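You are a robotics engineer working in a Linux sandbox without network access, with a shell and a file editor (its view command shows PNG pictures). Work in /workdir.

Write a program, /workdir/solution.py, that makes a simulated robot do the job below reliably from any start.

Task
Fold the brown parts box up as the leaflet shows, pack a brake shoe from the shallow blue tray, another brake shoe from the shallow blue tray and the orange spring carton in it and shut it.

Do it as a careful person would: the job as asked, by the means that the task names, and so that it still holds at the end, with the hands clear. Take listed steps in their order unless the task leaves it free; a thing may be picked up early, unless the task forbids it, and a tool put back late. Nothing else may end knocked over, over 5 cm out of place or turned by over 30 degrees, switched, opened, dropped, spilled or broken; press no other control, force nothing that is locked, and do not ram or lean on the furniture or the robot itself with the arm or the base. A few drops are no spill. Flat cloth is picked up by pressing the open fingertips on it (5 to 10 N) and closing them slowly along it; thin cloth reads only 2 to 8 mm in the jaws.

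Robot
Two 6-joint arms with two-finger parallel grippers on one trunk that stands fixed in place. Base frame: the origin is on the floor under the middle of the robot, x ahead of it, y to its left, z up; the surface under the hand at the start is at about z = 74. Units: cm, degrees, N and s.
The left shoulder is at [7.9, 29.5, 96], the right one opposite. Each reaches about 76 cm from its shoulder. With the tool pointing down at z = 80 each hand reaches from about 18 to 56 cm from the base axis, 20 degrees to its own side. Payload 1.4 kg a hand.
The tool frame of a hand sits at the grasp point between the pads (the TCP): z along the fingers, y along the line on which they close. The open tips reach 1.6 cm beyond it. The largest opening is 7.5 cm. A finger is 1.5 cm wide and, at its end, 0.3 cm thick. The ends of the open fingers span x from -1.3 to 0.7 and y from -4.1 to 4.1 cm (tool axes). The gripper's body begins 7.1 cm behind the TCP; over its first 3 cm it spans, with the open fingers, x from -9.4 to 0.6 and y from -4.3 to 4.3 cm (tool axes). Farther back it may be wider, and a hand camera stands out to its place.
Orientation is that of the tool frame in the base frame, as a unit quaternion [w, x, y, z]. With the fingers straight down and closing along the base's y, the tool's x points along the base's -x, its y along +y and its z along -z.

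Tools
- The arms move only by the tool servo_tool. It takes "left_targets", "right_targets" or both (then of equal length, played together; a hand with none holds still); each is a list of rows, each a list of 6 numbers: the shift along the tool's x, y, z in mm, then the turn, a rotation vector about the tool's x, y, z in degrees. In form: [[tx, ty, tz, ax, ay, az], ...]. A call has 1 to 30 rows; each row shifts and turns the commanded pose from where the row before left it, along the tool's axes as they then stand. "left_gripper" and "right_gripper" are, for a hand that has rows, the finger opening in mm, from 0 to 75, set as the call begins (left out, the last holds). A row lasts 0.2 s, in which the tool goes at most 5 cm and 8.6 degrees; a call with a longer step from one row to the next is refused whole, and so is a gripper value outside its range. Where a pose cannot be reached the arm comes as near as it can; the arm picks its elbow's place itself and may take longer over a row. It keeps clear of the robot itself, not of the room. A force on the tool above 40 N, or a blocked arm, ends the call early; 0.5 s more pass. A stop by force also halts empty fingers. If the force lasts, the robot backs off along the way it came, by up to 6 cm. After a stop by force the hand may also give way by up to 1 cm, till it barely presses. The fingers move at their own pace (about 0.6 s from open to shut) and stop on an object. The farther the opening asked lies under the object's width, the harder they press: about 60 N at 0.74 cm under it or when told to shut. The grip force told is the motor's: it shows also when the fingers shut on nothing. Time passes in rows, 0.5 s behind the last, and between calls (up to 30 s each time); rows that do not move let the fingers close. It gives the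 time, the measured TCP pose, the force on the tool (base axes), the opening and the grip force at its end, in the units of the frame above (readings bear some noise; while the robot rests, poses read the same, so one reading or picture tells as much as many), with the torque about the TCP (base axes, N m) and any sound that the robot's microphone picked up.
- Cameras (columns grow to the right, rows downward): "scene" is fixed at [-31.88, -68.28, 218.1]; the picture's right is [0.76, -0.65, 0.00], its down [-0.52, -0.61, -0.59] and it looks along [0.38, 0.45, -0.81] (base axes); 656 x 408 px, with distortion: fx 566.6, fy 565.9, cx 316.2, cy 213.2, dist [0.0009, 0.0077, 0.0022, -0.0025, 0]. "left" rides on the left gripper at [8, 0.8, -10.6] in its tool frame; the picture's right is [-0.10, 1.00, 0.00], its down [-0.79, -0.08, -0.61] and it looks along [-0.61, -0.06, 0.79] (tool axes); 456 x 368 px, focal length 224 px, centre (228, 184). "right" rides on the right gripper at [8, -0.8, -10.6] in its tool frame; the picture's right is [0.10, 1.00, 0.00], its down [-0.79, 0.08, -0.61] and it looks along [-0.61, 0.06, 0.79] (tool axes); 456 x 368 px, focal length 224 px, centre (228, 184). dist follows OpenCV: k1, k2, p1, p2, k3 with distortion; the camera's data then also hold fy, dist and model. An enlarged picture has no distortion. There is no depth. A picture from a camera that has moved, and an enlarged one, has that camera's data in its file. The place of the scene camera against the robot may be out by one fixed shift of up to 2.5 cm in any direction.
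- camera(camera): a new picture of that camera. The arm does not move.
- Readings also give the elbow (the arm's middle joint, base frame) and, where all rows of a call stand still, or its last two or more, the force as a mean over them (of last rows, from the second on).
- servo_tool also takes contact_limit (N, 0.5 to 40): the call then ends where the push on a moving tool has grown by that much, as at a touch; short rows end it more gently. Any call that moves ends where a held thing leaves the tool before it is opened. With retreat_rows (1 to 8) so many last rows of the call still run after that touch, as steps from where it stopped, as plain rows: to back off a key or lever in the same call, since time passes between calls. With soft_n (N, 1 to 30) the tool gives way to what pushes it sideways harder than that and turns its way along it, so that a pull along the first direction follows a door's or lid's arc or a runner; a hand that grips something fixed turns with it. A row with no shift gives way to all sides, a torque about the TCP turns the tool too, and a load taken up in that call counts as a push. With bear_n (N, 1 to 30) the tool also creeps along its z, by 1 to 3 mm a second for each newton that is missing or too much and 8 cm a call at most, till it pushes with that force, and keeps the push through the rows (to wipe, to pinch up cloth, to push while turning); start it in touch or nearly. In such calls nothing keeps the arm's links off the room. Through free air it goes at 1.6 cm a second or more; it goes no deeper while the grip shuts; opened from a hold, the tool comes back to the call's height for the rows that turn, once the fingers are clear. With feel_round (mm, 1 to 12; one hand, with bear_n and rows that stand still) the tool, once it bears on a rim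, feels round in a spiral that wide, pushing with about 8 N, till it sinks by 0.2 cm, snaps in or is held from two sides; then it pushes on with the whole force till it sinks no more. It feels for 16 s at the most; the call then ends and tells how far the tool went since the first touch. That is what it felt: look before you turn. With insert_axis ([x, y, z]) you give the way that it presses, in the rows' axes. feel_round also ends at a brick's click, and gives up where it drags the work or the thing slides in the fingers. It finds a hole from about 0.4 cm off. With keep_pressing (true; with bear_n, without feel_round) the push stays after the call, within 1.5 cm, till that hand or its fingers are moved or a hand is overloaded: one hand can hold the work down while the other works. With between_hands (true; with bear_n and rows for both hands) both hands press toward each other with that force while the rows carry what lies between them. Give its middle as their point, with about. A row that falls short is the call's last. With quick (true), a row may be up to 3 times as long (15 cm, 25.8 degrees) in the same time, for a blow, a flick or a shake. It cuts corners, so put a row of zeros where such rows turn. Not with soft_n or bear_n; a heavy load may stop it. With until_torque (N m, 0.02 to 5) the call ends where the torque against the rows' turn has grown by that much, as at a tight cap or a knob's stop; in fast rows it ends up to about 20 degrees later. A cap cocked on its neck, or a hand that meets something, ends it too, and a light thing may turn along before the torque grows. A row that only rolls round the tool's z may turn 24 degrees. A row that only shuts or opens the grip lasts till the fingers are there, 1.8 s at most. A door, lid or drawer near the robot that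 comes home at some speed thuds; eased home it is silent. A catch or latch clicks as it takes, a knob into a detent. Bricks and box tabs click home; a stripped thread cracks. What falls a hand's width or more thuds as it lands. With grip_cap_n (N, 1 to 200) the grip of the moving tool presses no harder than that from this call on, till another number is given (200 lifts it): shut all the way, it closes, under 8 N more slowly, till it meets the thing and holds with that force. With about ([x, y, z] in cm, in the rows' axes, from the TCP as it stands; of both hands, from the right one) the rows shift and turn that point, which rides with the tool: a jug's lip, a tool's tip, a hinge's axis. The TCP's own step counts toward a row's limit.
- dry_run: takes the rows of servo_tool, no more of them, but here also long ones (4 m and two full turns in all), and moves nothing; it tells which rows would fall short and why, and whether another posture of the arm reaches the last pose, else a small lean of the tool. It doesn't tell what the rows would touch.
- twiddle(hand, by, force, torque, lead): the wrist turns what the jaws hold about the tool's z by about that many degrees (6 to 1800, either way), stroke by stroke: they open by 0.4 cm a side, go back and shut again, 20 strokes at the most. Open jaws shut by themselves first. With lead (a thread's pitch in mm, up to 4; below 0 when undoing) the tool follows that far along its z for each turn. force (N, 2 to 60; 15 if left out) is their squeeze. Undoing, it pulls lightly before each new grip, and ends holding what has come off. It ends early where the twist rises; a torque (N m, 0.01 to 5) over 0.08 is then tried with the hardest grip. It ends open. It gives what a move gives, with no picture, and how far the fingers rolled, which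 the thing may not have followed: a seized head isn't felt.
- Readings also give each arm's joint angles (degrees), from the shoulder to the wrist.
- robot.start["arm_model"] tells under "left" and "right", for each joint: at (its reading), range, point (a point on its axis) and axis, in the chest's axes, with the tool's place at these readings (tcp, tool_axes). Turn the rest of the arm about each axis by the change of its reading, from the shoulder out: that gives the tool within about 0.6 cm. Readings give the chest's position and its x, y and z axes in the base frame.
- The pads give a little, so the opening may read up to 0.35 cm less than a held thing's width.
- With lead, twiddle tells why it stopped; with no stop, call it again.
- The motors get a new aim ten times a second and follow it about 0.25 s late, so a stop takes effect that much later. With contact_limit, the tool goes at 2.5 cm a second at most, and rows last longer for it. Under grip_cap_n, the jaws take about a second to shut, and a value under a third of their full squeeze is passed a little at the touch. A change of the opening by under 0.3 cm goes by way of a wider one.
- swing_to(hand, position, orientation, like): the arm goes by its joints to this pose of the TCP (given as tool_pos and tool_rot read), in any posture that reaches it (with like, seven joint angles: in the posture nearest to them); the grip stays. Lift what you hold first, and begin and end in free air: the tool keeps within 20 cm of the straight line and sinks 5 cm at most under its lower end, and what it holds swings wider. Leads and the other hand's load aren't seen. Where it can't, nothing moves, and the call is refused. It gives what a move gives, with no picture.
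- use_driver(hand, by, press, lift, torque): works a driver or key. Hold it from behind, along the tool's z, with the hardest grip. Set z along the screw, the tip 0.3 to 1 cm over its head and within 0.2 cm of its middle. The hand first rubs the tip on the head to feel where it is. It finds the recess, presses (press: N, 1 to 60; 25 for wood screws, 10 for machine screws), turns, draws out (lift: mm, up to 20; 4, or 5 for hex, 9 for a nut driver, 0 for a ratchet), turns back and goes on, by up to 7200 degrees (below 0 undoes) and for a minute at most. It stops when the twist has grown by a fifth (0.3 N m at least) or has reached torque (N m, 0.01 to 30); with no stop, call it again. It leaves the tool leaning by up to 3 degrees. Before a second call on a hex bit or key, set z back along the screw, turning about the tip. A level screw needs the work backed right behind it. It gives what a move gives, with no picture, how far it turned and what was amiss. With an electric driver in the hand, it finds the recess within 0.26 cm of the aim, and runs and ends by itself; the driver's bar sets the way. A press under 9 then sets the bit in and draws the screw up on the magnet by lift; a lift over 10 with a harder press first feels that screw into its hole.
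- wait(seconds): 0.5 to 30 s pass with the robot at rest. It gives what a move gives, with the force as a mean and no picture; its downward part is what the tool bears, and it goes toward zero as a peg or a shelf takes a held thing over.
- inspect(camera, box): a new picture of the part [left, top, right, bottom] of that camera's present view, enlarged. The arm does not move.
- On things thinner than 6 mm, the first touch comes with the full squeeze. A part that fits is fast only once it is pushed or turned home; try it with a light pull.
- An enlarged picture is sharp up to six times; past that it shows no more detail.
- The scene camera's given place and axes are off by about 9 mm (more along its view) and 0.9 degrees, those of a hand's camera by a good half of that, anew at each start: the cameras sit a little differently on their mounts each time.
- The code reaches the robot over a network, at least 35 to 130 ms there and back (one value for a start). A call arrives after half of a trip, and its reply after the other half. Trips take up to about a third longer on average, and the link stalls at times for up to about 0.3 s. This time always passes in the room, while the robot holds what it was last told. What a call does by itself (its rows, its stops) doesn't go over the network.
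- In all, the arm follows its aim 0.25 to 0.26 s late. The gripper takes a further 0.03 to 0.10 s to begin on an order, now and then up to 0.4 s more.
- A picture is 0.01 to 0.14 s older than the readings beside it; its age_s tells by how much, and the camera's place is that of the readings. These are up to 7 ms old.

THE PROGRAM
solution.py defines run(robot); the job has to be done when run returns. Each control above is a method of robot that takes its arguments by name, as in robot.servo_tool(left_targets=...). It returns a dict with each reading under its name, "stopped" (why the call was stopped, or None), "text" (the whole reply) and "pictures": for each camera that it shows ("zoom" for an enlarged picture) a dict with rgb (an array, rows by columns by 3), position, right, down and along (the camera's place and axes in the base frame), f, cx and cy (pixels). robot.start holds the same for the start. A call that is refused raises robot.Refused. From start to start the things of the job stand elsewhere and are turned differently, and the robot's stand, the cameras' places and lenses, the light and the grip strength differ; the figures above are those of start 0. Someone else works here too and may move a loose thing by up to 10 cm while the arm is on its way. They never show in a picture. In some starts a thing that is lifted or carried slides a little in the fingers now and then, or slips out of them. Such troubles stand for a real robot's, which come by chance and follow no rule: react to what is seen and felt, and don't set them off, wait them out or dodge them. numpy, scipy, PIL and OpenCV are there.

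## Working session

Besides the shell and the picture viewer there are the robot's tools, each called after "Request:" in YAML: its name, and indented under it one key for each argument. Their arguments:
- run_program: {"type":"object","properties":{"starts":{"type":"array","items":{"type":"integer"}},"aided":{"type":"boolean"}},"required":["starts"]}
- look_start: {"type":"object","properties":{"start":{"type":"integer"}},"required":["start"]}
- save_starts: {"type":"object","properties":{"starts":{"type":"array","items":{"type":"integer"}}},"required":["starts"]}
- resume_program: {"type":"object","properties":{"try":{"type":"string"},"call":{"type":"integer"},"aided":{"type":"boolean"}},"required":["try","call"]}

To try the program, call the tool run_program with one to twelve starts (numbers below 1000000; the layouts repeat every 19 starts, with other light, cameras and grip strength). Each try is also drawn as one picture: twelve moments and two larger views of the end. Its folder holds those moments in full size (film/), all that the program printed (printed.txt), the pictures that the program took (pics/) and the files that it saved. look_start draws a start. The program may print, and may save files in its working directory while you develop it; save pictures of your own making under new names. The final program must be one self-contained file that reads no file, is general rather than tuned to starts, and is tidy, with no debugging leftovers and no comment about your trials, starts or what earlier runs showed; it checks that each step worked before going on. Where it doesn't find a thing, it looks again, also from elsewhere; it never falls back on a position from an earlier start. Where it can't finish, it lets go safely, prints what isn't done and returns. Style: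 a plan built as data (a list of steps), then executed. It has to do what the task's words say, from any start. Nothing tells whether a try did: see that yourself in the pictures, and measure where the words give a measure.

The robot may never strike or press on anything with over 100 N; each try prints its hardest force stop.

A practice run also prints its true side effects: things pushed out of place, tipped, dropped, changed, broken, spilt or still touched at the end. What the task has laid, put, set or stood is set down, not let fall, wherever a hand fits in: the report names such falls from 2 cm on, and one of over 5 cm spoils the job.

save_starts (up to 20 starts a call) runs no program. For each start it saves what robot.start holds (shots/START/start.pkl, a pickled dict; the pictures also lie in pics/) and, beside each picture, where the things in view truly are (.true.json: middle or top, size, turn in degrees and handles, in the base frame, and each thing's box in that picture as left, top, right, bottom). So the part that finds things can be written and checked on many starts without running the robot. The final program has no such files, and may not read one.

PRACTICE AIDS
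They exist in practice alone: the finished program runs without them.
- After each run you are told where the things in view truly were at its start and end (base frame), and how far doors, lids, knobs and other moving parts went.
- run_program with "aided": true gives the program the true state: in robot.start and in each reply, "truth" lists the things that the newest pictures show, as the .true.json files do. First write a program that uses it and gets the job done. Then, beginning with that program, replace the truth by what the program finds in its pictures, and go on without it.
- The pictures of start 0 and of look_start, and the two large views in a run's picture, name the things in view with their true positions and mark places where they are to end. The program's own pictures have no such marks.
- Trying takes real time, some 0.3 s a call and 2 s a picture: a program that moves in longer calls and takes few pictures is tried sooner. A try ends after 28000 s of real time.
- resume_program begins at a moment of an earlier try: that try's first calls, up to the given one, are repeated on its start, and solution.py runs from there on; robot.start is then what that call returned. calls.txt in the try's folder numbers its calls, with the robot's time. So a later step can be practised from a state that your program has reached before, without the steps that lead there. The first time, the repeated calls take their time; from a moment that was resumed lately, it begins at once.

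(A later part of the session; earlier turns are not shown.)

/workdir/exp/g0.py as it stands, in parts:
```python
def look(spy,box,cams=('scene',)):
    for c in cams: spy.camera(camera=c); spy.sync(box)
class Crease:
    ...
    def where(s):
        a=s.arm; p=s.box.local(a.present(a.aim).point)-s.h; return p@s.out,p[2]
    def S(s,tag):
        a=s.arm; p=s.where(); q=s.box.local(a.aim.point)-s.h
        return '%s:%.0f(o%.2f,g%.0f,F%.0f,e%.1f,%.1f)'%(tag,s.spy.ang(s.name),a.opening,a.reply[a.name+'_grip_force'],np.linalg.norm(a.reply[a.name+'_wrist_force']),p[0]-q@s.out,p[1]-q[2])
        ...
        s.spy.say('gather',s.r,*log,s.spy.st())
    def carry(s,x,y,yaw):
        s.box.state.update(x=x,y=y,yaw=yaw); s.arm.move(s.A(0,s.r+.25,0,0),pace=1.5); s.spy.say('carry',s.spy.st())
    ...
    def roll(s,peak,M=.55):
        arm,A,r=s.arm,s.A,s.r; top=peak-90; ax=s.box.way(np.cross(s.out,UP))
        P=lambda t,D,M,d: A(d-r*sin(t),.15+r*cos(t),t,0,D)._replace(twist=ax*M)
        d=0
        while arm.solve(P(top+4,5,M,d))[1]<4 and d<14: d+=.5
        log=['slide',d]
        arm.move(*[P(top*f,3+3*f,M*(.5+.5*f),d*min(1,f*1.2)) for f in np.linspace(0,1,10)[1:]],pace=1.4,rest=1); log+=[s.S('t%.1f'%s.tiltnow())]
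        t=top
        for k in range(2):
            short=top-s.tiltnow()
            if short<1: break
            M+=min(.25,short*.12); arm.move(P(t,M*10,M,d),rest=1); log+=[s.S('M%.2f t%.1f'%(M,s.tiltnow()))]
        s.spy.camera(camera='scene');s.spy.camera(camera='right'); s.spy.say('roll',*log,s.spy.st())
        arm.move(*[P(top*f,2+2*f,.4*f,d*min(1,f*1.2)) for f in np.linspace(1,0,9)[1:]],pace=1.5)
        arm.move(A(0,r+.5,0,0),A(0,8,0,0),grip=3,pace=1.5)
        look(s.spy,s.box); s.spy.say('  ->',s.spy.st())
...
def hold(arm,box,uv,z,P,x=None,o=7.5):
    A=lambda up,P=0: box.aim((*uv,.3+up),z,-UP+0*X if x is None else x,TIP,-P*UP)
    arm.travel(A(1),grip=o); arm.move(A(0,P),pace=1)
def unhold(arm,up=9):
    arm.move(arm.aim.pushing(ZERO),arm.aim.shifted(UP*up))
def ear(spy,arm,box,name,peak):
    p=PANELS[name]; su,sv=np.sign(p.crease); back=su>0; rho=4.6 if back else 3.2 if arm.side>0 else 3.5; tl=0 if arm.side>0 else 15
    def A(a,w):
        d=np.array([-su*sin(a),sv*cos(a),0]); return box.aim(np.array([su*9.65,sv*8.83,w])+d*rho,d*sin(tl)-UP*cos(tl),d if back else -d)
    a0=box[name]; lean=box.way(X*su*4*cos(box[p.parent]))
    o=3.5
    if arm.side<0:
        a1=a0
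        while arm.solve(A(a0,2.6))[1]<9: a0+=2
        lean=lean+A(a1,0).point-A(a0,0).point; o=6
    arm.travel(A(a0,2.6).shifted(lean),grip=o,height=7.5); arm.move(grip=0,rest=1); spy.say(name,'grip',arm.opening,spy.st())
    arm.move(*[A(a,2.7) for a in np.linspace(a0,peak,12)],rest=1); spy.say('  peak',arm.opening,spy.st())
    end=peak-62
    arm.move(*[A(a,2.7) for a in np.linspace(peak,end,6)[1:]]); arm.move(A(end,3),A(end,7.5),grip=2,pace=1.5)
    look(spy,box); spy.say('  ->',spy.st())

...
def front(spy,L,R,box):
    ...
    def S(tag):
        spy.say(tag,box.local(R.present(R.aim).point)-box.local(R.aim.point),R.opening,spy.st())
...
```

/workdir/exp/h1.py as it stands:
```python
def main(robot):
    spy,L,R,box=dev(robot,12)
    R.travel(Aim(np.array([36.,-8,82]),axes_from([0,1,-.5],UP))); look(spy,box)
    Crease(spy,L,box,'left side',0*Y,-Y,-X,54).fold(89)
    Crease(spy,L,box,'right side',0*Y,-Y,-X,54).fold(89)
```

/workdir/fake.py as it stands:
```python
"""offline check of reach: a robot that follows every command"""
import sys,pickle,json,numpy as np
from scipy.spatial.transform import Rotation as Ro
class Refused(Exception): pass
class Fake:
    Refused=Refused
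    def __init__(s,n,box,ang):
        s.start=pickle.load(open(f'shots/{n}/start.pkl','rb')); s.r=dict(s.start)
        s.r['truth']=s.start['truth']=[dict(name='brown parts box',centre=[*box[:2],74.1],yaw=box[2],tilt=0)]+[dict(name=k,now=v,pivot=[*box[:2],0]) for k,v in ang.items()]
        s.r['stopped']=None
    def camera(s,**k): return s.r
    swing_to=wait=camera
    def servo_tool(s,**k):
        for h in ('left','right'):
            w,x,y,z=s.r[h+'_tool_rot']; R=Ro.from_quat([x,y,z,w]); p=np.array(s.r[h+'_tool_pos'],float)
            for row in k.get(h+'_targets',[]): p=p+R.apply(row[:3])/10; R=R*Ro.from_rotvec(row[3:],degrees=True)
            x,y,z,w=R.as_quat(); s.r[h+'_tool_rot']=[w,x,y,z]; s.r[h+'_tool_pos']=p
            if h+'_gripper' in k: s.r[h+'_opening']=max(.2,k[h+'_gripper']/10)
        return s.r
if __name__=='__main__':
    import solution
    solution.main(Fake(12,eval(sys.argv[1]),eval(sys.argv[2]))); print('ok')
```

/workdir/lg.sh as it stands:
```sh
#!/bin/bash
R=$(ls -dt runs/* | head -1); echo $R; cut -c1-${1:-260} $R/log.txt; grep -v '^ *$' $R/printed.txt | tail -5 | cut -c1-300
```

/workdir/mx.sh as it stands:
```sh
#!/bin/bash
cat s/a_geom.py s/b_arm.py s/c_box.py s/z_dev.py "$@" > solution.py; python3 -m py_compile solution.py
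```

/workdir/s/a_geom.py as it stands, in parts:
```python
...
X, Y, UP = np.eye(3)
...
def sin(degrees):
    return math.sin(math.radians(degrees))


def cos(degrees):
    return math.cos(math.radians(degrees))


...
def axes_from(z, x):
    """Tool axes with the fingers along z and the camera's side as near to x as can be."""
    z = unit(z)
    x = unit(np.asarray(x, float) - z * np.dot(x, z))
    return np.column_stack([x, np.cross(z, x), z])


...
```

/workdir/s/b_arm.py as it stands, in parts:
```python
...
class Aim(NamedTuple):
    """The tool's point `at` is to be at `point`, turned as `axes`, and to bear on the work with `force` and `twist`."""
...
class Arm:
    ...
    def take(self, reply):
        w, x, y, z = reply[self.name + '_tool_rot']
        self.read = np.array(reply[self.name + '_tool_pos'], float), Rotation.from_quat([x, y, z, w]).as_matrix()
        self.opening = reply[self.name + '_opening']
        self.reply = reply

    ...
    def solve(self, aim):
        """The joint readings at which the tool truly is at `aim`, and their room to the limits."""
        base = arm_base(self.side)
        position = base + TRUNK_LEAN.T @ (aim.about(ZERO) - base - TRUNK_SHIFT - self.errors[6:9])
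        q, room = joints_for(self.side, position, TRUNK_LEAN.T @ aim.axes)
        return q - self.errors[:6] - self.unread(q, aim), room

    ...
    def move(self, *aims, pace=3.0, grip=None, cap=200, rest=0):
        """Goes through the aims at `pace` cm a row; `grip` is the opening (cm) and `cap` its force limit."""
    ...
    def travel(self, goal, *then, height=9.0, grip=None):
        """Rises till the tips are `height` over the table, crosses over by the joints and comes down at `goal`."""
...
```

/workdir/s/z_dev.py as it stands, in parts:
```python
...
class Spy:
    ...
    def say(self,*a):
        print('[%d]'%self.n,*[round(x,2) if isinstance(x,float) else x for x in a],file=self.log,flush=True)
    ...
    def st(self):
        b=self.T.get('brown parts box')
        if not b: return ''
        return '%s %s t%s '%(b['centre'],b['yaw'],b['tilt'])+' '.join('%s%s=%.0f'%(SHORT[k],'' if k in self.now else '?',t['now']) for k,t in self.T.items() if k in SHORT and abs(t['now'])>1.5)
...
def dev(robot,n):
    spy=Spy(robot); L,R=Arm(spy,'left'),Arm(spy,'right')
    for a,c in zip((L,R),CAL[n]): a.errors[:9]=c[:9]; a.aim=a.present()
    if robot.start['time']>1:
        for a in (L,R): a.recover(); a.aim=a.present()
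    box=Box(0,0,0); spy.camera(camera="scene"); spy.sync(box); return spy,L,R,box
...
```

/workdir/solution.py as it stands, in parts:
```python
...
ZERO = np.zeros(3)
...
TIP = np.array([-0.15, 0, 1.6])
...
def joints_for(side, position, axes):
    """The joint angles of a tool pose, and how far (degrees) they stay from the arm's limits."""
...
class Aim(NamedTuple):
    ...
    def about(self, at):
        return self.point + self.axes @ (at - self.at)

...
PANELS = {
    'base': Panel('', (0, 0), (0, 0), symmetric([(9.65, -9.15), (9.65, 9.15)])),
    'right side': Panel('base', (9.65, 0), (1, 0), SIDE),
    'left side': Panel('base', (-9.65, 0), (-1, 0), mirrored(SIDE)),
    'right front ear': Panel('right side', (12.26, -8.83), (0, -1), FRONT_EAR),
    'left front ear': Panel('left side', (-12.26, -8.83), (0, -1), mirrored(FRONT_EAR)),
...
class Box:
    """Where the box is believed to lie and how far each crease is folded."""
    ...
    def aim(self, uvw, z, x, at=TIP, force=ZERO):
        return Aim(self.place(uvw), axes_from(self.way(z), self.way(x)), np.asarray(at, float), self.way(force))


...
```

```bash
cd /workdir && python3 - <<'E'
g=open('exp/g0.py').read()
g=g.replace("    def carry(s,","""    def take(s,r=2.0):
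        arm,A,L=s.arm,s.A,s.L; a0=s.box[s.name]; e=L*cos(a0); i=r*cos(a0)/sin(a0)
        arm.move(A((e+i)/2,L+1.2,0,0),grip=abs(e-i)+2.4); arm.move(A((e+i)/2,r+.15,0,0),pace=1.5)
        arm.move(grip=0,rest=1); s.r=s.where()[1]-.15; s.spy.say('take',s.r,s.S('shut'),s.spy.st())
    def carry(s,""")
g=g.replace("<4 and d<14","<1 and d<0")
open('exp/g0.py','w').write(g)
open('exp/h1.py','w').write('''def main(robot):
    spy,L,R,box=dev(robot,12)
    R.travel(Aim(np.array([36.,-8,82]),axes_from([0,1,-.5],UP))); look(spy,box)
    c=Crease(spy,L,box,'left side',0*Y,-Y,-X,54); L.travel(c.A(1,9,0,0)); c.take(); c.carry(34,22,0); c.roll(152)
    c=Crease(spy,L,box,'right side',0*Y,-Y,-X,54); L.travel(c.A(1,9,0,0)); c.take(); c.carry(39,22,0); c.roll(152)
''')
E
./mx.sh exp/g0.py exp/h1.py; python3 fake.py "(40,21.8,3)" "{'left side':73,'right side':74}"
```

```text
Traceback (most recent call last):
  File "/workdir/fake.py", line 22, in <module>
    solution.main(Fake(12,eval(sys.argv[1]),eval(sys.argv[2]))); print('ok')
    ~~~~~~~~~~~~~^^^^^^^^^^^^^^^^^^^^^^^^^^^^^^^^^^^^^^^^^^^^^^
  File "/workdir/solution.py", line 543, in main
    c=Crease(spy,L,box,'left side',0*Y,-Y,-X,54); L.travel(c.A(1,9,0,0)); c.take(); c.carry(34,22,0); c.roll(152)
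                                                                                                      ~~~~~~^^^^^
  File "/workdir/solution.py", line 473, in roll
    arm.move(*[P(top*f,3+3*f,M*(.5+.5*f),d*min(1,f*1.2)) for f in np.linspace(0,1,10)[1:]],pace=1.4,rest=1); log+=[s.S('t%.1f'%s.tiltnow())]
    ~~~~~~~~^^^^^^^^^^^^^^^^^^^^^^^^^^^^^^^^^^^^^^^^^^^^^^^^^^^^^^^^^^^^^^^^^^^^^^^^^^^^^^^^^^^^^^^^^^^^^^^
  File "/workdir/solution.py", line 222, in move
    raise Trouble(f'the {self.name} hand cannot reach its place')
solution.Trouble: the left hand cannot reach its place
```

Request:
resume_program:
  try: "036_start12"
  call: 85
  aided: true

```text
start 12: the program ran to its end; ended at 187 s after 15 calls; force stops 0; side effects: kit box left side is still touched; picture: runs/050_start12/film.png
truly, at the start (base frame, cm): brown parts box middle [33.1, 17.9, 74.1], turned -4.0 degrees; brake shoe middle [37.2, -21.4, 75.4], turned 109.0 degrees; brown parts box inside top [33.1, 18.1, 74.3], turned -4.0 degrees; brake shoe middle [46.3, -18.7, 75.4], turned 102.0 degrees; orange spring carton middle [55.4, -16.1, 75.4], turned 102.0 degrees; green t-shirt middle [35.5, -53.3, 79.3], its own corners (two of the hem, then the upper outer ends) [[42.1, -52.4, 74.6], [40.9, -49.8, 74.5], [44.2, -53.5, 74.5], [37.7, -42.7, 79.8]], the middle of its top edge [32.3, -49.6, 84.7], 11% lying open; brown parts box front wall middle [32.4, 6.2, 74.1], turned to -0.0 degrees (shut 90.0, open 0.0); large white tub middle [48.5, -54.0, 78.2], turned -90.0 degrees; brown parts box wall top middle [32.2, 3.3, 74.1], turned to -0.0 degrees (shut 90.0, open 0.0); brown parts box inner wall middle [32.0, 0.5, 74.1], turned to -0.0 degrees (shut 90.0,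 open 0.0); brown parts box left side middle [20.9, 18.7, 74.1], turned to 0.0 degrees (shut 90.0, open 0.0); brown parts box right front ear middle [44.5, 5.4, 74.1], turned to -0.0 degrees (shut 90.0, open 0.0); brown parts box right side middle [45.3, 17.1, 74.1], turned to 0.0 degrees (shut 90.0, open 0.0); brown parts box back wall middle [33.9, 29.6, 74.1], turned to -0.0 degrees (shut 90.0, open 0.0); red t-shirt middle [59.3, -53.4, 79.3], its own corners (two of the hem, then the upper outer ends) [[58.4, -46.9, 74.6], [55.8, -48.1, 74.5], [59.5, -44.8, 74.5], [48.7, -51.3, 79.8]], the middle of its top edge [55.6, -56.7, 84.7], 11% lying open; brown parts box left back ear middle [21.7, 30.4, 74.1], turned to 0.0 degrees (shut 90.0, open 0.0)
truly, at the end (base frame, cm): brown parts box middle [34.5, 22.3, 74.2], turned 2.0 degrees; brake shoe middle [37.2, -21.4, 75.4], turned 109.0 degrees; brown parts box inside top [34.5, 22.5, 74.4], turned 2.0 degrees; brake shoe middle [46.3, -18.7, 75.4], turned 102.0 degrees; orange spring carton middle [55.4, -16.1, 75.4], turned 102.0 degrees; brown parts box left side middle [24.9, 22.0, 76.8], turned to 89.0 degrees (shut 90.0, open 0.0); brown parts box left front ear middle [25.2, 10.2, 76.8], turned to -1.0 degrees (shut 90.0, open 0.0); brown parts box front wall middle [34.9, 10.6, 74.2], turned to 0.2 degrees (shut 90.0, open 0.0); brown parts box back wall middle [34.2, 34.0, 74.2], turned to -0.3 degrees (shut 90.0, open 0.0); shallow blue tray middle [46.3, -18.7, 74.5], turned 106.0 degrees; brown parts box inner wall middle [35.1, 5.0, 75.0], turned to 19.9 degrees (shut 90.0, open 0.0); brown parts box wall top middle [35.0, 7.7, 74.2], turned to -0.8 degrees (shut 90.0, open 0.0); brown parts box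 right side middle [44.9, 22.6, 76.6], turned to 73.9 degrees (shut 90.0, open 0.0); brown parts box right front ear middle [45.3, 10.9, 76.6], turned to -0.7 degrees (shut 90.0, open 0.0); brown parts box right back ear middle [44.6, 34.3, 76.6], turned to -0.8 degrees (shut 90.0, open 0.0); brown parts box left lid wing middle [22.6, 45.2, 74.3], turned to 0.4 degrees (shut 90.0, open 0.0)
truly, parts that move: brown parts box front wall turns from 90 (shut) to 0 (open) degrees: -0 at the start, -0.2 to 0.2 on the way, 0.2 at the end; brown parts box wall top turns from 90 (shut) to 0 (open) degrees: -0 at the start, -0.8 to -0 on the way, -0.8 at the end; brown parts box inner wall turns from 90 (shut) to 0 (open) degrees: -0 at the start, -0 to 20 on the way, 19.9 at the end; brown parts box left side turns from 90 (shut) to 0 (open) degrees: 0 at the start, 0 to 89.2 on the way, 89 at the end; brown parts box right front ear turns from 90 (shut) to 0 (open) degrees: -0 at the start, -0.7 to -0 on the way, -0.7 at the end; brown parts box right side turns from 90 (shut) to 0 (open) degrees: 0 at the start, 0 to 74 on the way, 73.9 at the end; brown parts box back wall turns from 90 (shut) to 0 (open) degrees: -0 at the start, -0.3 to 0.1 on the way, -0.3 at the end; brown parts box left back ear turns from 90 (shut) to 0 (open) degrees: 0 at the start, -1 to 0 on the way, -1 at the end
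```

```bash
cd /workdir && ./lg.sh 330
```

```text
runs/050_start12
[13] take 1.93 shut:89(o0.20,g58,F1,e-0.3,-0.1) [39.6, 21.9, 74.2] 4.0 t0 IW=20 RS=74 LS=89
[14] carry [34.5, 22.3, 74.2] 2.0 t0 IW=20 RS=74 LS=89
TROUBLE the left hand cannot reach its place [('run', 417), ('main', 543), ('roll', 473), ('move', 222)]
```

```bash
cd /workdir && python3 - <<'E'
from solution import *
for x in (30,27,24.3,22,20,18):
    for t in (50,56,62):
        R=axes_from([-sin(t),0,-cos(t)],-Y); q,room=joints_for(1,np.array([x+2*sin(t),22,74.15+2*cos(t)])-R@TIP,R); print(x,t,q.round(0),round(room,1))
E
```

```text
30 50 [ 5. 64. 79. 87. 86. 93.] 0.6
30 56 [ 5. 71. 70. 95. 86. 93.] -7.2
30 62 [  5.  78.  60. 103.  85.  92.] -15.4
27 50 [ 6. 59. 90. 81. 86. 94.] 6.9
27 56 [ 6. 65. 83. 88. 85. 93.] -0.1
27 62 [ 6. 72. 75. 95. 85. 93.] -7.3
24.3 50 [ 6. 55. 99. 76. 85. 94.] 12.1
24.3 56 [ 6. 61. 93. 82. 85. 93.] 5.6
24.3 62 [ 6. 67. 86. 89. 85. 93.] -1.1
22 50 [  7.  52. 107.  72.  85.  94.] 16.3
22 56 [  7.  58. 100.  78.  85.  94.] 10.1
22 62 [ 6. 64. 94. 84. 84. 93.] 3.9
20 50 [  7.  49. 112.  68.  84.  95.] 19.8
20 56 [  7.  55. 106.  74.  84.  94.] 13.9
20 62 [  7.  62. 100.  80.  84.  93.] 7.9
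18 50 [  8.  47. 118.  65.  84.  95.] 23.0
18 56 [  7.  53. 112.  70.  84.  94.] 17.6
18 62 [  7.  60. 106.  76.  84.  93.] 11.9
```

```bash
cd /workdir && sed -i 's/<1 and d<0/<1 and d<14/; s/d\*min(1,f\*1.2)/d*min(1,f*1.8)/g' exp/g0.py && sed -i 's/c.carry(34,22,0); //' exp/h1.py && ./mx.sh exp/g0.py exp/h1.py; python3 fake.py "(40,21.8,3)" "{'left side':73,'right side':74}" || echo 'def run(robot): pass' > solution.py
```

```text
ok
```

Request:
resume_program:
  try: "036_start12"
  call: 85
  aided: true

```text
start 12: the program ran to its end; ended at 218 s after 32 calls; force stops 0; side effects: none; picture: runs/051_start12/film.png
truly, at the start (base frame, cm): brown parts box middle [33.1, 17.9, 74.1], turned -4.0 degrees; brake shoe middle [37.2, -21.4, 75.4], turned 109.0 degrees; brown parts box inside top [33.1, 18.1, 74.3], turned -4.0 degrees; brake shoe middle [46.3, -18.7, 75.4], turned 102.0 degrees; orange spring carton middle [55.4, -16.1, 75.4], turned 102.0 degrees; green t-shirt middle [35.5, -53.3, 79.3], its own corners (two of the hem, then the upper outer ends) [[42.1, -52.4, 74.6], [40.9, -49.8, 74.5], [44.2, -53.5, 74.5], [37.7, -42.7, 79.8]], the middle of its top edge [32.3, -49.6, 84.7], 11% lying open; brown parts box front wall middle [32.4, 6.2, 74.1], turned to -0.0 degrees (shut 90.0, open 0.0); large white tub middle [48.5, -54.0, 78.2], turned -90.0 degrees; brown parts box wall top middle [32.2, 3.3, 74.1], turned to -0.0 degrees (shut 90.0, open 0.0); brown parts box inner wall middle [32.0, 0.5, 74.1], turned to -0.0 degrees (shut 90.0, open 0.0); brown parts box left side middle [20.9, 18.7, 74.1], turned to 0.0 degrees (shut 90.0, open 0.0); brown parts box right front ear middle [44.5, 5.4, 74.1], turned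 to -0.0 degrees (shut 90.0, open 0.0); brown parts box right side middle [45.3, 17.1, 74.1], turned to 0.0 degrees (shut 90.0, open 0.0); brown parts box back wall middle [33.9, 29.6, 74.1], turned to -0.0 degrees (shut 90.0, open 0.0); red t-shirt middle [59.3, -53.4, 79.3], its own corners (two of the hem, then the upper outer ends) [[58.4, -46.9, 74.6], [55.8, -48.1, 74.5], [59.5, -44.8, 74.5], [48.7, -51.3, 79.8]], the middle of its top edge [55.6, -56.7, 84.7], 11% lying open; brown parts box left back ear middle [21.7, 30.4, 74.1], turned to 0.0 degrees (shut 90.0, open 0.0)
truly, at the end (base frame, cm): brown parts box middle [39.4, 21.4, 74.2], turned 2.0 degrees; brake shoe middle [37.2, -21.4, 75.4], turned 109.0 degrees; brown parts box inside top [39.4, 21.6, 74.3], turned 2.0 degrees; brake shoe middle [46.3, -18.7, 75.4], turned 102.0 degrees; orange spring carton middle [55.4, -16.1, 75.4], turned 102.0 degrees; brown parts box right side middle [49.6, 21.7, 76.7], turned to 78.4 degrees (shut 90.0, open 0.0); brown parts box right front ear middle [50.3, 10.0, 76.6], turned to -6.4 degrees (shut 90.0, open 0.0); brown parts box inner wall middle [40.0, 4.1, 75.0], turned to 19.8 degrees (shut 90.0, open 0.0); shallow blue tray middle [46.3, -18.7, 74.5], turned 106.0 degrees; brown parts box back wall middle [39.1, 33.1, 74.2], turned to -0.2 degrees (shut 90.0, open 0.0); brown parts box front wall middle [39.8, 9.7, 74.2], turned to 0.3 degrees (shut 90.0, open 0.0); brown parts box wall top middle [39.9, 6.8, 74.2], turned to -0.8 degrees (shut 90.0, open 0.0); box leaflet middle [68.2, 20.9, 87.3], turned -79.0 degrees; brown parts box left side middle [29.6, 21.1, 76.7], turned to 85.2 degrees (shut 90.0, open 0.0); brown parts box left front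 ear middle [29.3, 9.4, 76.6], turned to -12.5 degrees (shut 90.0, open 0.0); brown parts box left back ear middle [28.6, 32.7, 76.7], turned to -12.8 degrees (shut 90.0, open 0.0)
truly, parts that move: brown parts box front wall turns from 90 (shut) to 0 (open) degrees: -0 at the start, -0.2 to 0.3 on the way, 0.3 at the end; brown parts box wall top turns from 90 (shut) to 0 (open) degrees: -0 at the start, -0.8 to -0 on the way, -0.8 at the end; brown parts box inner wall turns from 90 (shut) to 0 (open) degrees: -0 at the start, -0 to 20 on the way, 19.8 at the end; brown parts box left side turns from 90 (shut) to 0 (open) degrees: 0 at the start, 0 to 149.4 on the way, 85.2 at the end; brown parts box right front ear turns from 90 (shut) to 0 (open) degrees: -0 at the start, -16.7 to -0 on the way, -6.4 at the end; brown parts box right side turns from 90 (shut) to 0 (open) degrees: 0 at the start, 0 to 145.3 on the way, 78.4 at the end; brown parts box back wall turns from 90 (shut) to 0 (open) degrees: -0 at the start, -0.3 to 0.1 on the way, -0.2 at the end; brown parts box left back ear turns from 90 (shut) to 0 (open) degrees: 0 at the start, -32.1 to 0 on the way, -12.8 at the end
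```

```bash
cd /workdir && ./lg.sh 330
```

```text
runs/051_start12
[13] take 1.93 shut:89(o0.20,g58,F1,e-0.4,-0.1) [39.7, 21.9, 74.2] 4.0 t0 IW=20 RS=74 LS=89
[18] roll slide 9.5 t60.7:146(o0.34,g58,F9,e-0.6,0.4) M0.71 t60.8:148(o0.23,g58,F9,e-0.7,0.2) M0.86 t60.9:149(o0.20,g59,F9,e-0.7,0.2) [31.6, 21.2, 74.1] 4.0 t0 IW=20 RS=26 LS=149 lbe=-32 lfe=-32
[21]   -> [39.1, 21.9, 74.2] 5.0 t0 IW=20 RS=52 LS=86 lbe=-13 lfe=-13
[25] take 3.09 shut:90(o0.23,g58,F5,e-0.2,1.1) [41.4, 21.7, 74.1] 6.0 t0 IW=20 RS=90 LS=85 lbe?=-13 lfe=-12
[26] carry [39.6, 21.6, 74.2] 3.0 t0 IW=20 RS=91 LS=85 lbe?=-13 lfe=-12
[29] roll slide 3.5 t62.8:145(o0.40,g58,F8,e0.3,0.5) [42.8, 21.9, 74.1] 1.0 t0 IW=20 rfe=-17 RS=145 LS=85 lbe?=-13 lfe=-12 rbe=-17
[32]   -> [39.4, 21.4, 74.2] 2.0 t0 IW=20 rfe=-6 RS=78 LS=85 lbe=-13 lfe=-12 rbe?=-6
```

```bash
cd /workdir
python3 - <<'E'
g=open('exp/g0.py').read()
i=g.index("        t=top\n"); j=g.index("        arm.move(*[P(top*f,2+2*f")
g=g[:i]+"        s.spy.say('roll',*log,s.spy.st())\n"+g[j:]
g=g.replace("M=.55","M=.85").replace("P(top*f,3+3*f,M*(.5+.5*f)","P(top*f,2+(9*M-2)*f*f,M*(.25+.75*f)").replace("r=2.0","r=1.7").replace("P(top+4,5,M,d)","P(top+6,5,M,d)")
open('exp/g0.py','w').write(g)
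open('exp/h1.py','w').write('''def main(robot):
    spy,L,R,box=dev(robot,12)
    R.travel(Aim(np.array([25.,-35,92]),axes_from(-UP,-X))); look(spy,box)
    c=Crease(spy,L,box,'right side',0*Y,-Y,-X,54); L.travel(c.A(1,9,0,0)); c.take(); c.carry(40,22,0); c.roll(154)
    L.travel(box.aim((0,5,12),-UP,-X)); look(spy,box,('scene','left')); spy.say('CHECKPOINT')
    hold(R,box,(-7.3,-14.7),(0.3,.78,-1),7,o=0)
    for n in ('right back ear','left back ear','right front ear'): ear(spy,L,box,n,146)
    unhold(R,4); R.travel(Aim(np.array([33.,-6,86]),axes_from(-UP,-X))); look(spy,box,('scene','right'))
    hold(L,box,(0,3.5),(0,-sin(35),-cos(35)),12)
    ear(spy,R,box,'left front ear',146)
    unhold(L,2); look(spy,box); spy.say('CHECKPOINT')
    hold(L,box,(0,3.5),(0,-sin(30),-cos(30)),16)
    front(spy,L,R,box); unhold(L); look(spy,box,('scene','right','left'))
''')
E
cat > go.sh <<'E'
#!/bin/bash
# go.sh exp "(x,y,yaw)" "{angles}"
./mx.sh exp/g0.py $1; python3 fake.py "$2" "$3" 2>&1 | tail -7 | grep -v '\^' | cut -c1-200 > /tmp/fk; cat /tmp/fk; grep -q -E "^ok|not over" /tmp/fk || echo 'syntax error here' > solution.py
E
chmod +x go.sh; ./go.sh exp/h1.py "(39.4,21.4,2)" "{'left side':85,'right side':78,'inner wall':20,'left front ear':-12,'left back ear':-13,'right front ear':-13,'right back ear':-13}"
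```

```text
  File "/workdir/solution.py", line 245, in travel
    self.move(ends[0], *between, ends[1], goal, *then, grip=grip)
  File "/workdir/solution.py", line 222, in move
    raise Trouble(f'the {self.name} hand cannot reach its place')
solution.Trouble: the left hand cannot reach its place
```

Request:
resume_program:
  try: "051_start12"
  call: 117
  aided: true

```text
start 12: the program crashed; ended at 218 s after 0 calls; force stops 0; side effects: none; picture: runs/052_start12/film.png
truly, at the start (base frame, cm): brown parts box middle [33.1, 17.9, 74.1], turned -4.0 degrees; brake shoe middle [37.2, -21.4, 75.4], turned 109.0 degrees; brown parts box inside top [33.1, 18.1, 74.3], turned -4.0 degrees; brake shoe middle [46.3, -18.7, 75.4], turned 102.0 degrees; orange spring carton middle [55.4, -16.1, 75.4], turned 102.0 degrees; green t-shirt middle [35.5, -53.3, 79.3], its own corners (two of the hem, then the upper outer ends) [[42.1, -52.4, 74.6], [40.9, -49.8, 74.5], [44.2, -53.5, 74.5], [37.7, -42.7, 79.8]], the middle of its top edge [32.3, -49.6, 84.7], 11% lying open; brown parts box front wall middle [32.4, 6.2, 74.1], turned to -0.0 degrees (shut 90.0, open 0.0); large white tub middle [48.5, -54.0, 78.2], turned -90.0 degrees; brown parts box wall top middle [32.2, 3.3, 74.1], turned to -0.0 degrees (shut 90.0, open 0.0); brown parts box inner wall middle [32.0, 0.5, 74.1], turned to -0.0 degrees (shut 90.0, open 0.0); brown parts box left side middle [20.9, 18.7, 74.1], turned to 0.0 degrees (shut 90.0, open 0.0); brown parts box right front ear middle [44.5, 5.4, 74.1], turned to -0.0 degrees (shut 90.0, open 0.0); brown parts box right side middle [45.3, 17.1, 74.1], turned to 0.0 degrees (shut 90.0, open 0.0); brown parts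 box back wall middle [33.9, 29.6, 74.1], turned to -0.0 degrees (shut 90.0, open 0.0); red t-shirt middle [59.3, -53.4, 79.3], its own corners (two of the hem, then the upper outer ends) [[58.4, -46.9, 74.6], [55.8, -48.1, 74.5], [59.5, -44.8, 74.5], [48.7, -51.3, 79.8]], the middle of its top edge [55.6, -56.7, 84.7], 11% lying open; brown parts box left back ear middle [21.7, 30.4, 74.1], turned to 0.0 degrees (shut 90.0, open 0.0)
truly, at the end (base frame, cm): brown parts box middle [39.4, 21.4, 74.2], turned 2.0 degrees; brake shoe middle [37.2, -21.4, 75.4], turned 109.0 degrees; brown parts box inside top [39.4, 21.6, 74.3], turned 2.0 degrees; brake shoe middle [46.3, -18.7, 75.4], turned 102.0 degrees; orange spring carton middle [55.4, -16.1, 75.4], turned 102.0 degrees; brown parts box right side middle [49.6, 21.7, 76.7], turned to 78.4 degrees (shut 90.0, open 0.0); brown parts box right front ear middle [50.3, 10.0, 76.6], turned to -6.4 degrees (shut 90.0, open 0.0); brown parts box inner wall middle [40.0, 4.1, 75.0], turned to 19.8 degrees (shut 90.0, open 0.0); shallow blue tray middle [46.3, -18.7, 74.5], turned 106.0 degrees; brown parts box back wall middle [39.1, 33.1, 74.2], turned to -0.2 degrees (shut 90.0, open 0.0); brown parts box front wall middle [39.8, 9.7, 74.2], turned to 0.3 degrees (shut 90.0, open 0.0); brown parts box wall top middle [39.9, 6.8, 74.2], turned to -0.8 degrees (shut 90.0, open 0.0); box leaflet middle [68.2, 20.9, 87.3], turned -79.0 degrees; brown parts box left side middle [29.6, 21.1, 76.7], turned to 85.2 degrees (shut 90.0, open 0.0); brown parts box left front ear middle [29.3, 9.4, 76.6], turned to -12.5 degrees (shut 90.0, open 0.0); brown parts box left back ear middle [28.6, 32.7, 76.7], turned to -12.8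 degrees (shut 90.0, open 0.0)
truly, parts that move: brown parts box front wall turns from 90 (shut) to 0 (open) degrees: -0 at the start, -0.2 to 0.3 on the way, 0.3 at the end; brown parts box wall top turns from 90 (shut) to 0 (open) degrees: -0 at the start, -0.8 to -0 on the way, -0.8 at the end; brown parts box inner wall turns from 90 (shut) to 0 (open) degrees: -0 at the start, -0 to 20 on the way, 19.8 at the end; brown parts box left side turns from 90 (shut) to 0 (open) degrees: 0 at the start, 0 to 149.4 on the way, 85.2 at the end; brown parts box right front ear turns from 90 (shut) to 0 (open) degrees: -0 at the start, -16.7 to -0 on the way, -6.4 at the end; brown parts box right side turns from 90 (shut) to 0 (open) degrees: 0 at the start, 0 to 145.3 on the way, 78.4 at the end; brown parts box back wall turns from 90 (shut) to 0 (open) degrees: -0 at the start, -0.3 to 0.1 on the way, -0.2 at the end; brown parts box left back ear turns from 90 (shut) to 0 (open) degrees: 0 at the start, -32.1 to 0 on the way, -12.8 at the end
Traceback (most recent call last):
  File "solution.py", line 1
    syntax error here
           ^^^^^
SyntaxError: invalid syntax
```

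```bash
cd /workdir && ./lg.sh 230 | grep -v -E "grip|peak"
```

```text
runs/052_start12
  File "<frozen runpy>", line 266, in _get_code_from_file
  File "solution.py", line 1
    syntax error here
           ^^^^^
SyntaxError: invalid syntaxcut: runs/052_start12/log.txt: No such file or directory
```

```bash
cd /workdir && sed -i 's/carry(40,22,0)/carry(38.5,22,0)/' exp/h1.py && sed -i 's/tail -7 | grep -v .\\^./grep -E "^ok|Trouble|Error|, in [a-z]"/' go.sh && ./go.sh exp/h1.py "(39,21.4,2)" "{'left side':85,'right side':85,'inner wall':20,'left front ear':-12,'left back ear':-13,'right front ear':-13,'right back ear':-13}"
```

```text
  File "/workdir/solution.py", line 541, in main
  File "/workdir/solution.py", line 504, in ear
  File "/workdir/solution.py", line 245, in travel
  File "/workdir/solution.py", line 222, in move
    raise Trouble(f'the {self.name} hand cannot reach its place')
solution.Trouble: the left hand cannot reach its place
```

```bash
cd /workdir && ./mx.sh exp/g0.py exp/h1.py && python3 - <<'E'
from solution import *
box=Box(38.5,22,0)
for name,side in (('right back ear',1),('left back ear',1),('right front ear',1),('left front ear',1),('left front ear',-1)):
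  p=PANELS[name]; su,sv=np.sign(p.crease)
  for back in (1,0):
    rho=4.6 if back else 3.2; tl=0 if side>0 else 15; o=[]
    for a in (-15,0,20,60,100,130,146):
        d=np.array([-su*sin(a),sv*cos(a),0]); A=box.aim(np.array([su*9.65,sv*8.83,2.6])+d*rho,d*sin(tl)-UP*cos(tl),d if back else -d)
        q,room=joints_for(side,A.about(ZERO),A.axes); o.append('%d(%d)'%(room,q[5]))
    print(name,side,'x=+d' if back else 'x=-d',*o)
E
```

```text
right back ear 1 x=+d 11(-106) 26(-91) 42(-71) 42(-31) 42(8) 42(39) 42(55)
right back ear 1 x=-d 37(64) 39(78) 19(98) -24(142) -51(-169) -15(-133) 2(-115)
left back ear 1 x=+d 30(-77) 25(-92) 5(-112) -34(-152) -50(168) -20(138) -4(122)
left back ear 1 x=-d 30(84) 34(70) 40(52) 47(21) 49(-9) 45(-32) 42(-44)
right front ear 1 x=+d -9(127) 5(112) 25(92) 36(52) 36(11) 36(-18) 36(-34)
right front ear 1 x=-d 15(-46) 22(-60) 34(-78) -2(-120) -47(-165) -40(158) -21(139)
left front ear 1 x=+d 5(112) -8(126) -28(146) -55(-173) -16(-134) 13(-104) 29(-88)
left front ear 1 x=-d 53(-56) 53(-43) 52(-26) 51(5) 53(37) 51(62) 40(77)
left front ear -1 x=+d -7(-11) -6(-24) 1(-43) 19(-82) -6(-124) -38(-156) -55(-173)
left front ear -1 x=-d -48(166) -33(151) -12(130) 21(89) 19(48) 18(20) 18(5)
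```

```bash
cd /workdir && python3 - <<'E'
g=open('exp/g0.py').read()
i=g.index("    o=3.5\n"); j=g.index("    arm.travel(A(a0,2.6)")
g=g[:i]+"""    a1=a0
    while arm.solve(A(a0,2.6))[1]<9: a0+=2
    lean=lean+A(a1,0).point-A(a0,0).point; o=3.5+(a0-a1)/12
"""+g[j:]
open('exp/g0.py','w').write(g)
E
./go.sh exp/h1.py "(39,21.4,2)" "{'left side':85,'right side':85,'inner wall':20,'left front ear':-12,'left back ear':-13,'right front ear':-13,'right back ear':-13}"
```

```text
  File "/workdir/solution.py", line 545, in main
  File "/workdir/solution.py", line 530, in front
    if spy.ang('inner wall')+spy.ang('wall top')<100: raise Trouble('not over')
solution.Trouble: not over
```

Request:
resume_program:
  try: "051_start12"
  call: 117
  aided: true

```text
start 12: the program ran to its end; ended at 372 s after 73 calls; force stops 0; side effects: kit box is still touched; kit box inner is still touched; picture: runs/053_start12/film.png
truly, at the start (base frame, cm): brown parts box middle [33.1, 17.9, 74.1], turned -4.0 degrees; brake shoe middle [37.2, -21.4, 75.4], turned 109.0 degrees; brown parts box inside top [33.1, 18.1, 74.3], turned -4.0 degrees; brake shoe middle [46.3, -18.7, 75.4], turned 102.0 degrees; orange spring carton middle [55.4, -16.1, 75.4], turned 102.0 degrees; green t-shirt middle [35.5, -53.3, 79.3], its own corners (two of the hem, then the upper outer ends) [[42.1, -52.4, 74.6], [40.9, -49.8, 74.5], [44.2, -53.5, 74.5], [37.7, -42.7, 79.8]], the middle of its top edge [32.3, -49.6, 84.7], 11% lying open; brown parts box front wall middle [32.4, 6.2, 74.1], turned to -0.0 degrees (shut 90.0, open 0.0); large white tub middle [48.5, -54.0, 78.2], turned -90.0 degrees; brown parts box wall top middle [32.2, 3.3, 74.1], turned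 to -0.0 degrees (shut 90.0, open 0.0); brown parts box inner wall middle [32.0, 0.5, 74.1], turned to -0.0 degrees (shut 90.0, open 0.0); brown parts box left side middle [20.9, 18.7, 74.1], turned to 0.0 degrees (shut 90.0, open 0.0); brown parts box right front ear middle [44.5, 5.4, 74.1], turned to -0.0 degrees (shut 90.0, open 0.0); brown parts box right side middle [45.3, 17.1, 74.1], turned to 0.0 degrees (shut 90.0, open 0.0); brown parts box back wall middle [33.9, 29.6, 74.1], turned to -0.0 degrees (shut 90.0, open 0.0); red t-shirt middle [59.3, -53.4, 79.3], its own corners (two of the hem, then the upper outer ends) [[58.4, -46.9, 74.6], [55.8, -48.1, 74.5], [59.5, -44.8, 74.5], [48.7, -51.3, 79.8]], the middle of its top edge [55.6, -56.7, 84.7], 11% lying open; brown parts box left back ear middle [21.7, 30.4, 74.1], turned to 0.0 degrees (shut 90.0, open 0.0)
truly, at the end (base frame, cm): brown parts box middle [40.3, 21.5, 74.1], turned 2.0 degrees; brake shoe middle [37.2, -21.4, 75.4], turned 109.0 degrees; brown parts box inside top [40.3, 21.6, 74.3], turned 2.0 degrees; brake shoe middle [46.3, -18.7, 75.4], turned 102.0 degrees; orange spring carton middle [55.4, -16.1, 75.4], turned 102.0 degrees; brown parts box wall top middle [40.7, 12.4, 79.6], turned to 8.7 degrees (shut 90.0, open 0.0); brown parts box inner wall middle [40.6, 15.0, 79.6], turned to 87.8 degrees (shut 90.0, open 0.0); brown parts box front wall middle [40.7, 12.3, 76.7], turned to 90.8 degrees (shut 90.0, open 0.0); brown parts box back wall middle [39.8, 33.2, 74.1], turned to 0.1 degrees (shut 90.0, open 0.0); brown parts box left front ear middle [33.4, 12.4, 77.2], turned to 91.5 degrees (shut 90.0, open 0.0); brown parts box right front ear middle [47.9, 13.0, 77.2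], turned to 91.5 degrees (shut 90.0, open 0.0); brown parts box left back ear middle [32.5, 30.7, 77.2], turned to 74.8 degrees (shut 90.0, open 0.0); brown parts box right back ear middle [47.3, 31.2, 77.2], turned to 76.4 degrees (shut 90.0, open 0.0); brown parts box left side middle [30.2, 21.0, 76.7], turned to 78.7 degrees (shut 90.0, open 0.0); brown parts box right side middle [50.4, 21.9, 76.7], turned to 78.7 degrees (shut 90.0, open 0.0); brown parts box lid middle [39.4, 44.4, 74.2], turned to -0.1 degrees (shut 90.0, open 0.0)
truly, parts that move: brown parts box front wall turns from 90 (shut) to 0 (open) degrees: -0 at the start, -3.6 to 90.8 on the way, 90.8 at the end; brown parts box wall top turns from 90 (shut) to 0 (open) degrees: -0 at the start, -1.3 to 8.9 on the way, 8.7 at the end; brown parts box inner wall turns from 90 (shut) to 0 (open) degrees: -0 at the start, -0 to 87.8 on the way, 87.8 at the end; brown parts box left side turns from 90 (shut) to 0 (open) degrees: 0 at the start, 0 to 91 on the way, 78.7 at the end; brown parts box right front ear turns from 90 (shut) to 0 (open) degrees: -0 at the start, -26.8 to 142.2 on the way, 91.5 at the end; brown parts box right side turns from 90 (shut) to 0 (open) degrees: 0 at the start, 0 to 149.4 on the way, 78.7 at the end; brown parts box back wall turns from 90 (shut) to 0 (open) degrees: -0 at the start, -0.7 to 0.9 on the way, 0.1 at the end; brown parts box left back ear turns from 90 (shut) to 0 (open) degrees: 0 at the start, -12.8 to 75.1 on the way, 74.8 at the end
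```

```bash
cd /workdir && ./lg.sh 230 | grep -v -E "grip|peak"
```

```text
runs/053_start12
[13] take 1.61 shut:90(o0.17,g58,F1,e-0.1,-0.1) [40.1, 21.2, 74.1] 3.0 t0 RS=90 rbe=-6 rfe=-6 IW=20 LS=85 lfe=-12 lbe=-13
[14] carry [38.8, 21.5, 74.2] 2.0 t0 RS=90 rbe=-6 rfe=-6 IW=20 LS=85 lfe=-12 lbe=-13
[15] roll slide 6.5 t64.0:149(o0.33,g58,F11,e0.2,0.2) [45.3, 22.1, 74.1] 2.0 t0 RS=149 rbe=-27 rfe=-27 IW=20 LS=85 lfe=-12 lbe=-13
[18]   -> [39.3, 21.4, 74.2] 2.0 t0 RS=84 rbe=-12 rfe=-11 IW=20 LS=85 lfe=-12 lbe=-13
[21] CHECKPOINT
[29]   -> [39.2, 21.5, 74.2] 2.0 t0 RS=83 rbe=77 rfe=-11 IW=15 LS=85 lfe=-12 lbe?=-13
[35]   -> [39.2, 21.5, 74.2] 2.0 t0 RS?=83 rbe=76 rfe=-11 IW=15 LS=86 lfe=-12 lbe=75
[41]   -> [40.0, 21.7, 74.2] 1.0 t0 RS=83 rbe=76 rfe=74 IW=15 LS=86 lfe=-12 lbe=75
[53]   -> [40.2, 21.5, 74.1] 2.0 t0 RS=83 rbe=76 rfe=74 IW=15 LS=86 lfe=72 lbe=75
[55] CHECKPOINT
[59] low [ 0.06 -0.04  0.12] 0.0 [40.3, 21.5, 74.1] 2.0 t0 RS=83 rbe=76 rfe=74 IW=15 LS=86 lfe=72 lbe=75
[60] under [ 0.13 -0.32 -0.03] 0.0 [40.3, 21.5, 74.1] 2.0 t0 RS=83 rbe=76 rfe=74 IW=18 LS=86 lfe=72 lbe=75
[62] 30 [0.03 0.32 0.26] 0.0 [40.3, 21.5, 74.1] 2.0 t0 RS=83 rbe=76 rfe=74 IW=30 FW=29 WT=7 LS=83 lfe=73 lbe=75
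[63] 90 [-0.13  0.34  0.19] 0.0 [40.3, 21.5, 74.1] 2.0 t0 RS=77 rbe=76 rfe=92 IW=33 FW=91 WT=8 LS=78 lfe=92 lbe=75
[64] over [-0.07 -0.26  1.08] 0.0 [40.3, 21.5, 74.1] 2.0 t0 RS=78 rbe=76 rfe=91 IW=82 FW=90 WT=9 LS=78 lfe=91 lbe=75
[66] free [0.12 0.08 0.17] 0.0 [40.3, 21.5, 74.1] 2.0 t0 RS=78 rbe=76 rfe=77 IW=41 FW=48 WT=2 LS=78 lfe=77 lbe?=75
[69] up [-0.03 -0.66 -0.32] 5.51 [40.3, 21.5, 74.1] 2.0 t0 RS=77 rbe=76 rfe=92 IW=66 FW=91 WT=8 LS=77 lfe=92 lbe?=75
[70] 90 [ 0.02 -0.95  0.5 ] 5.54 [40.3, 21.5, 74.1] 2.0 t0 RS=78 rbe=76 rfe=91 IW=82 FW=90 WT=7 LS=78 lfe=91 lbe?=75
[71] 120 [-0.03 -0.6   1.9 ] 5.52 [40.3, 21.5, 74.1] 2.0 t0 RS=78 rbe=76 rfe=92 IW=86 FW=91 WT=8 LS=78 lfe=92 lbe?=75
TROUBLE not over [('run', 417), ('main', 545), ('front', 530)]
```

```bash
cd /workdir && cat > exp/h2.py <<'E'
def main(robot):
    spy,L,R,box=dev(robot,12)
    hold(L,box,(0,3.5),(0,-sin(35),-cos(35)),12)
    ear(spy,R,box,'left front ear',160)
    unhold(L); L.travel(box.aim((0,12,12),-UP,-X)); look(spy,box)
    hold(R,box,(-7.3,-14.7),(0.3,.78,-1),7,o=0)
    ear(spy,L,box,'right front ear',158)
    unhold(R,4); R.travel(Aim(np.array([33.,-6,86]),axes_from(-UP,-X))); look(spy,box,('scene','right')); spy.say('CHECKPOINT')
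    hold(L,box,(0,3.5),(0,-sin(30),-cos(30)),16)
    front(spy,L,R,box); unhold(L); look(spy,box,('scene','right','left'))
E
sed -i 's/rho=4.6 if back else 3.2 if arm.side>0 else 3.5/rho=4.6 if back else 3.2 if arm.side>0 else 4.2/' exp/g0.py
./go.sh exp/h2.py "(40.2,21.4,2)" "{'left side':85,'right side':85,'inner wall':15,'left front ear':72,'right front ear':74}"; grep -E "grip|peak" runs/053_start12/log.txt | cut -c1-150
```

```text
  File "/workdir/solution.py", line 542, in main
  File "/workdir/solution.py", line 530, in front
    if spy.ang('inner wall')+spy.ang('wall top')<100: raise Trouble('not over')
solution.Trouble: not over
[25] right back ear grip 0.22 [39.3, 21.4, 74.3] 1.0 t1 RS=89 rbe=-10 rfe=-11 IW=15 FW=-4 LS=85 lfe=-12 lbe?=-13
[26]   peak 0.22 [39.2, 21.5, 74.2] 2.0 t0 RS=90 rbe=147 rfe=-11 IW=15 LS=85 lfe=-12 lbe=-13
[31] left back ear grip 0.2 [39.2, 21.5, 74.3] 2.0 t1 RS=83 rbe=76 rfe=-11 IW=15 FW=-3 LS=89 lfe=-12 lbe?=-13
[32]   peak 0.2 [39.2, 21.5, 74.2] 2.0 t0 RS=83 rbe=76 rfe=-11 IW=15 LS=91 lfe=-12 lbe?=-13
[37] right front ear grip 0.21 [40.0, 21.5, 74.4] 2.0 t1 RS=88 rbe=76 rfe=5 IW=15 LS=86 lfe=-12 lbe=75
[38]   peak 0.21 [40.3, 21.5, 74.3] 0.0 t1 RS=92 rbe=76 rfe=142 IW=15 FW=-3 LS=86 lfe=-12 lbe=75
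[49] left front ear grip 0.21 [39.9, 21.8, 74.1] 0.0 t0 RS=83 rbe=76 rfe=74 IW=15 LS=82 lfe=38 lbe=75
[50]   peak 0.23 [40.2, 21.5, 74.1] 2.0 t0 RS=83 rbe=76 rfe=74 IW=15 LS=87 lfe=136 lbe=75
```

```bash
cd /workdir && sed -i "s/ear',160/ear',166/; s/ear',158/ear',160/" exp/h2.py; ./go.sh exp/h2.py "(40.2,21.4,2)" "{'left side':85,'right side':85,'inner wall':15,'left front ear':72,'right front ear':74}" | tail -1
```

```text
solution.Trouble: not over
```

Request:
resume_program:
  try: "053_start12"
  call: 172
  aided: true

```text
start 12: the program ran to its end; ended at 442 s after 55 calls; force stops 0; side effects: none; picture: runs/054_start12/film.png
truly, at the start (base frame, cm): brown parts box middle [33.1, 17.9, 74.1], turned -4.0 degrees; brake shoe middle [37.2, -21.4, 75.4], turned 109.0 degrees; brown parts box inside top [33.1, 18.1, 74.3], turned -4.0 degrees; brake shoe middle [46.3, -18.7, 75.4], turned 102.0 degrees; orange spring carton middle [55.4, -16.1, 75.4], turned 102.0 degrees; green t-shirt middle [35.5, -53.3, 79.3], its own corners (two of the hem, then the upper outer ends) [[42.1, -52.4, 74.6], [40.9, -49.8, 74.5], [44.2, -53.5, 74.5], [37.7, -42.7, 79.8]], the middle of its top edge [32.3, -49.6, 84.7], 11% lying open; brown parts box front wall middle [32.4, 6.2, 74.1], turned to -0.0 degrees (shut 90.0, open 0.0); large white tub middle [48.5, -54.0, 78.2], turned -90.0 degrees; brown parts box wall top middle [32.2, 3.3, 74.1], turned to -0.0 degrees (shut 90.0, open 0.0); brown parts box inner wall middle [32.0, 0.5, 74.1], turned to -0.0 degrees (shut 90.0, open 0.0); brown parts box left side middle [20.9, 18.7, 74.1], turned to 0.0 degrees (shut 90.0, open 0.0); brown parts box right front ear middle [44.5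, 5.4, 74.1], turned to -0.0 degrees (shut 90.0, open 0.0); brown parts box right side middle [45.3, 17.1, 74.1], turned to 0.0 degrees (shut 90.0, open 0.0); brown parts box back wall middle [33.9, 29.6, 74.1], turned to -0.0 degrees (shut 90.0, open 0.0); red t-shirt middle [59.3, -53.4, 79.3], its own corners (two of the hem, then the upper outer ends) [[58.4, -46.9, 74.6], [55.8, -48.1, 74.5], [59.5, -44.8, 74.5], [48.7, -51.3, 79.8]], the middle of its top edge [55.6, -56.7, 84.7], 11% lying open; brown parts box left back ear middle [21.7, 30.4, 74.1], turned to 0.0 degrees (shut 90.0, open 0.0)
truly, at the end (base frame, cm): brown parts box middle [41.2, 21.2, 74.1], turned 9.0 degrees; brake shoe middle [37.2, -21.4, 75.4], turned 109.0 degrees; brown parts box inside top [41.2, 21.4, 74.3], turned 9.0 degrees; brake shoe middle [46.3, -18.7, 75.4], turned 102.0 degrees; orange spring carton middle [55.4, -16.1, 75.4], turned 102.0 degrees; brown parts box inner wall middle [42.9, 9.8, 80.8], turned to 66.2 degrees (shut 90.0, open 0.0); brown parts box wall top middle [43.1, 8.7, 78.4], turned to 4.6 degrees (shut 90.0, open 0.0); brown parts box front wall middle [42.8, 10.5, 76.1], turned to 50.7 degrees (shut 90.0, open 0.0); brown parts box left front ear middle [35.7, 11.1, 77.0], turned to 82.8 degrees (shut 90.0, open 0.0); brown parts box left back ear middle [32.8, 29.6, 77.0], turned to 74.7 degrees (shut 90.0, open 0.0); brown parts box right back ear middle [46.9, 31.6, 77.0], turned to 76.2 degrees (shut 90.0, open 0.0); brown parts box right front ear middle [49.5, 13.2, 77.0], turned to 83.6 degrees (shut 90.0, open 0.0); brown parts box back wall middle [39.5, 32.8, 74.2], turned to 0.0 degrees (shut 90.0, open 0.0); brown parts box left side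 middle [31.5, 19.7, 76.7], turned to 84.5 degrees (shut 90.0, open 0.0); brown parts box right side middle [51.0, 22.7, 76.7], turned to 84.3 degrees (shut 90.0, open 0.0); brown parts box lid middle [37.8, 43.9, 74.2], turned to -0.0 degrees (shut 90.0, open 0.0)
truly, parts that move: brown parts box front wall turns from 90 (shut) to 0 (open) degrees: -0 at the start, -3.6 to 90.9 on the way, 50.7 at the end; brown parts box wall top turns from 90 (shut) to 0 (open) degrees: -0 at the start, -1.3 to 13.9 on the way, 4.6 at the end; brown parts box inner wall turns from 90 (shut) to 0 (open) degrees: -0 at the start, -0 to 121.1 on the way, 66.2 at the end; brown parts box left side turns from 90 (shut) to 0 (open) degrees: 0 at the start, 0 to 91 on the way, 84.5 at the end; brown parts box right front ear turns from 90 (shut) to 0 (open) degrees: -0 at the start, -26.8 to 152.7 on the way, 83.6 at the end; brown parts box right side turns from 90 (shut) to 0 (open) degrees: 0 at the start, 0 to 149.4 on the way, 84.3 at the end; brown parts box back wall turns from 90 (shut) to 0 (open) degrees: -0 at the start, -2.1 to 0.9 on the way, 0 at the end; brown parts box left back ear turns from 90 (shut) to 0 (open) degrees: 0 at the start, -13.6 to 144.4 on the way, 74.7 at the end
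```

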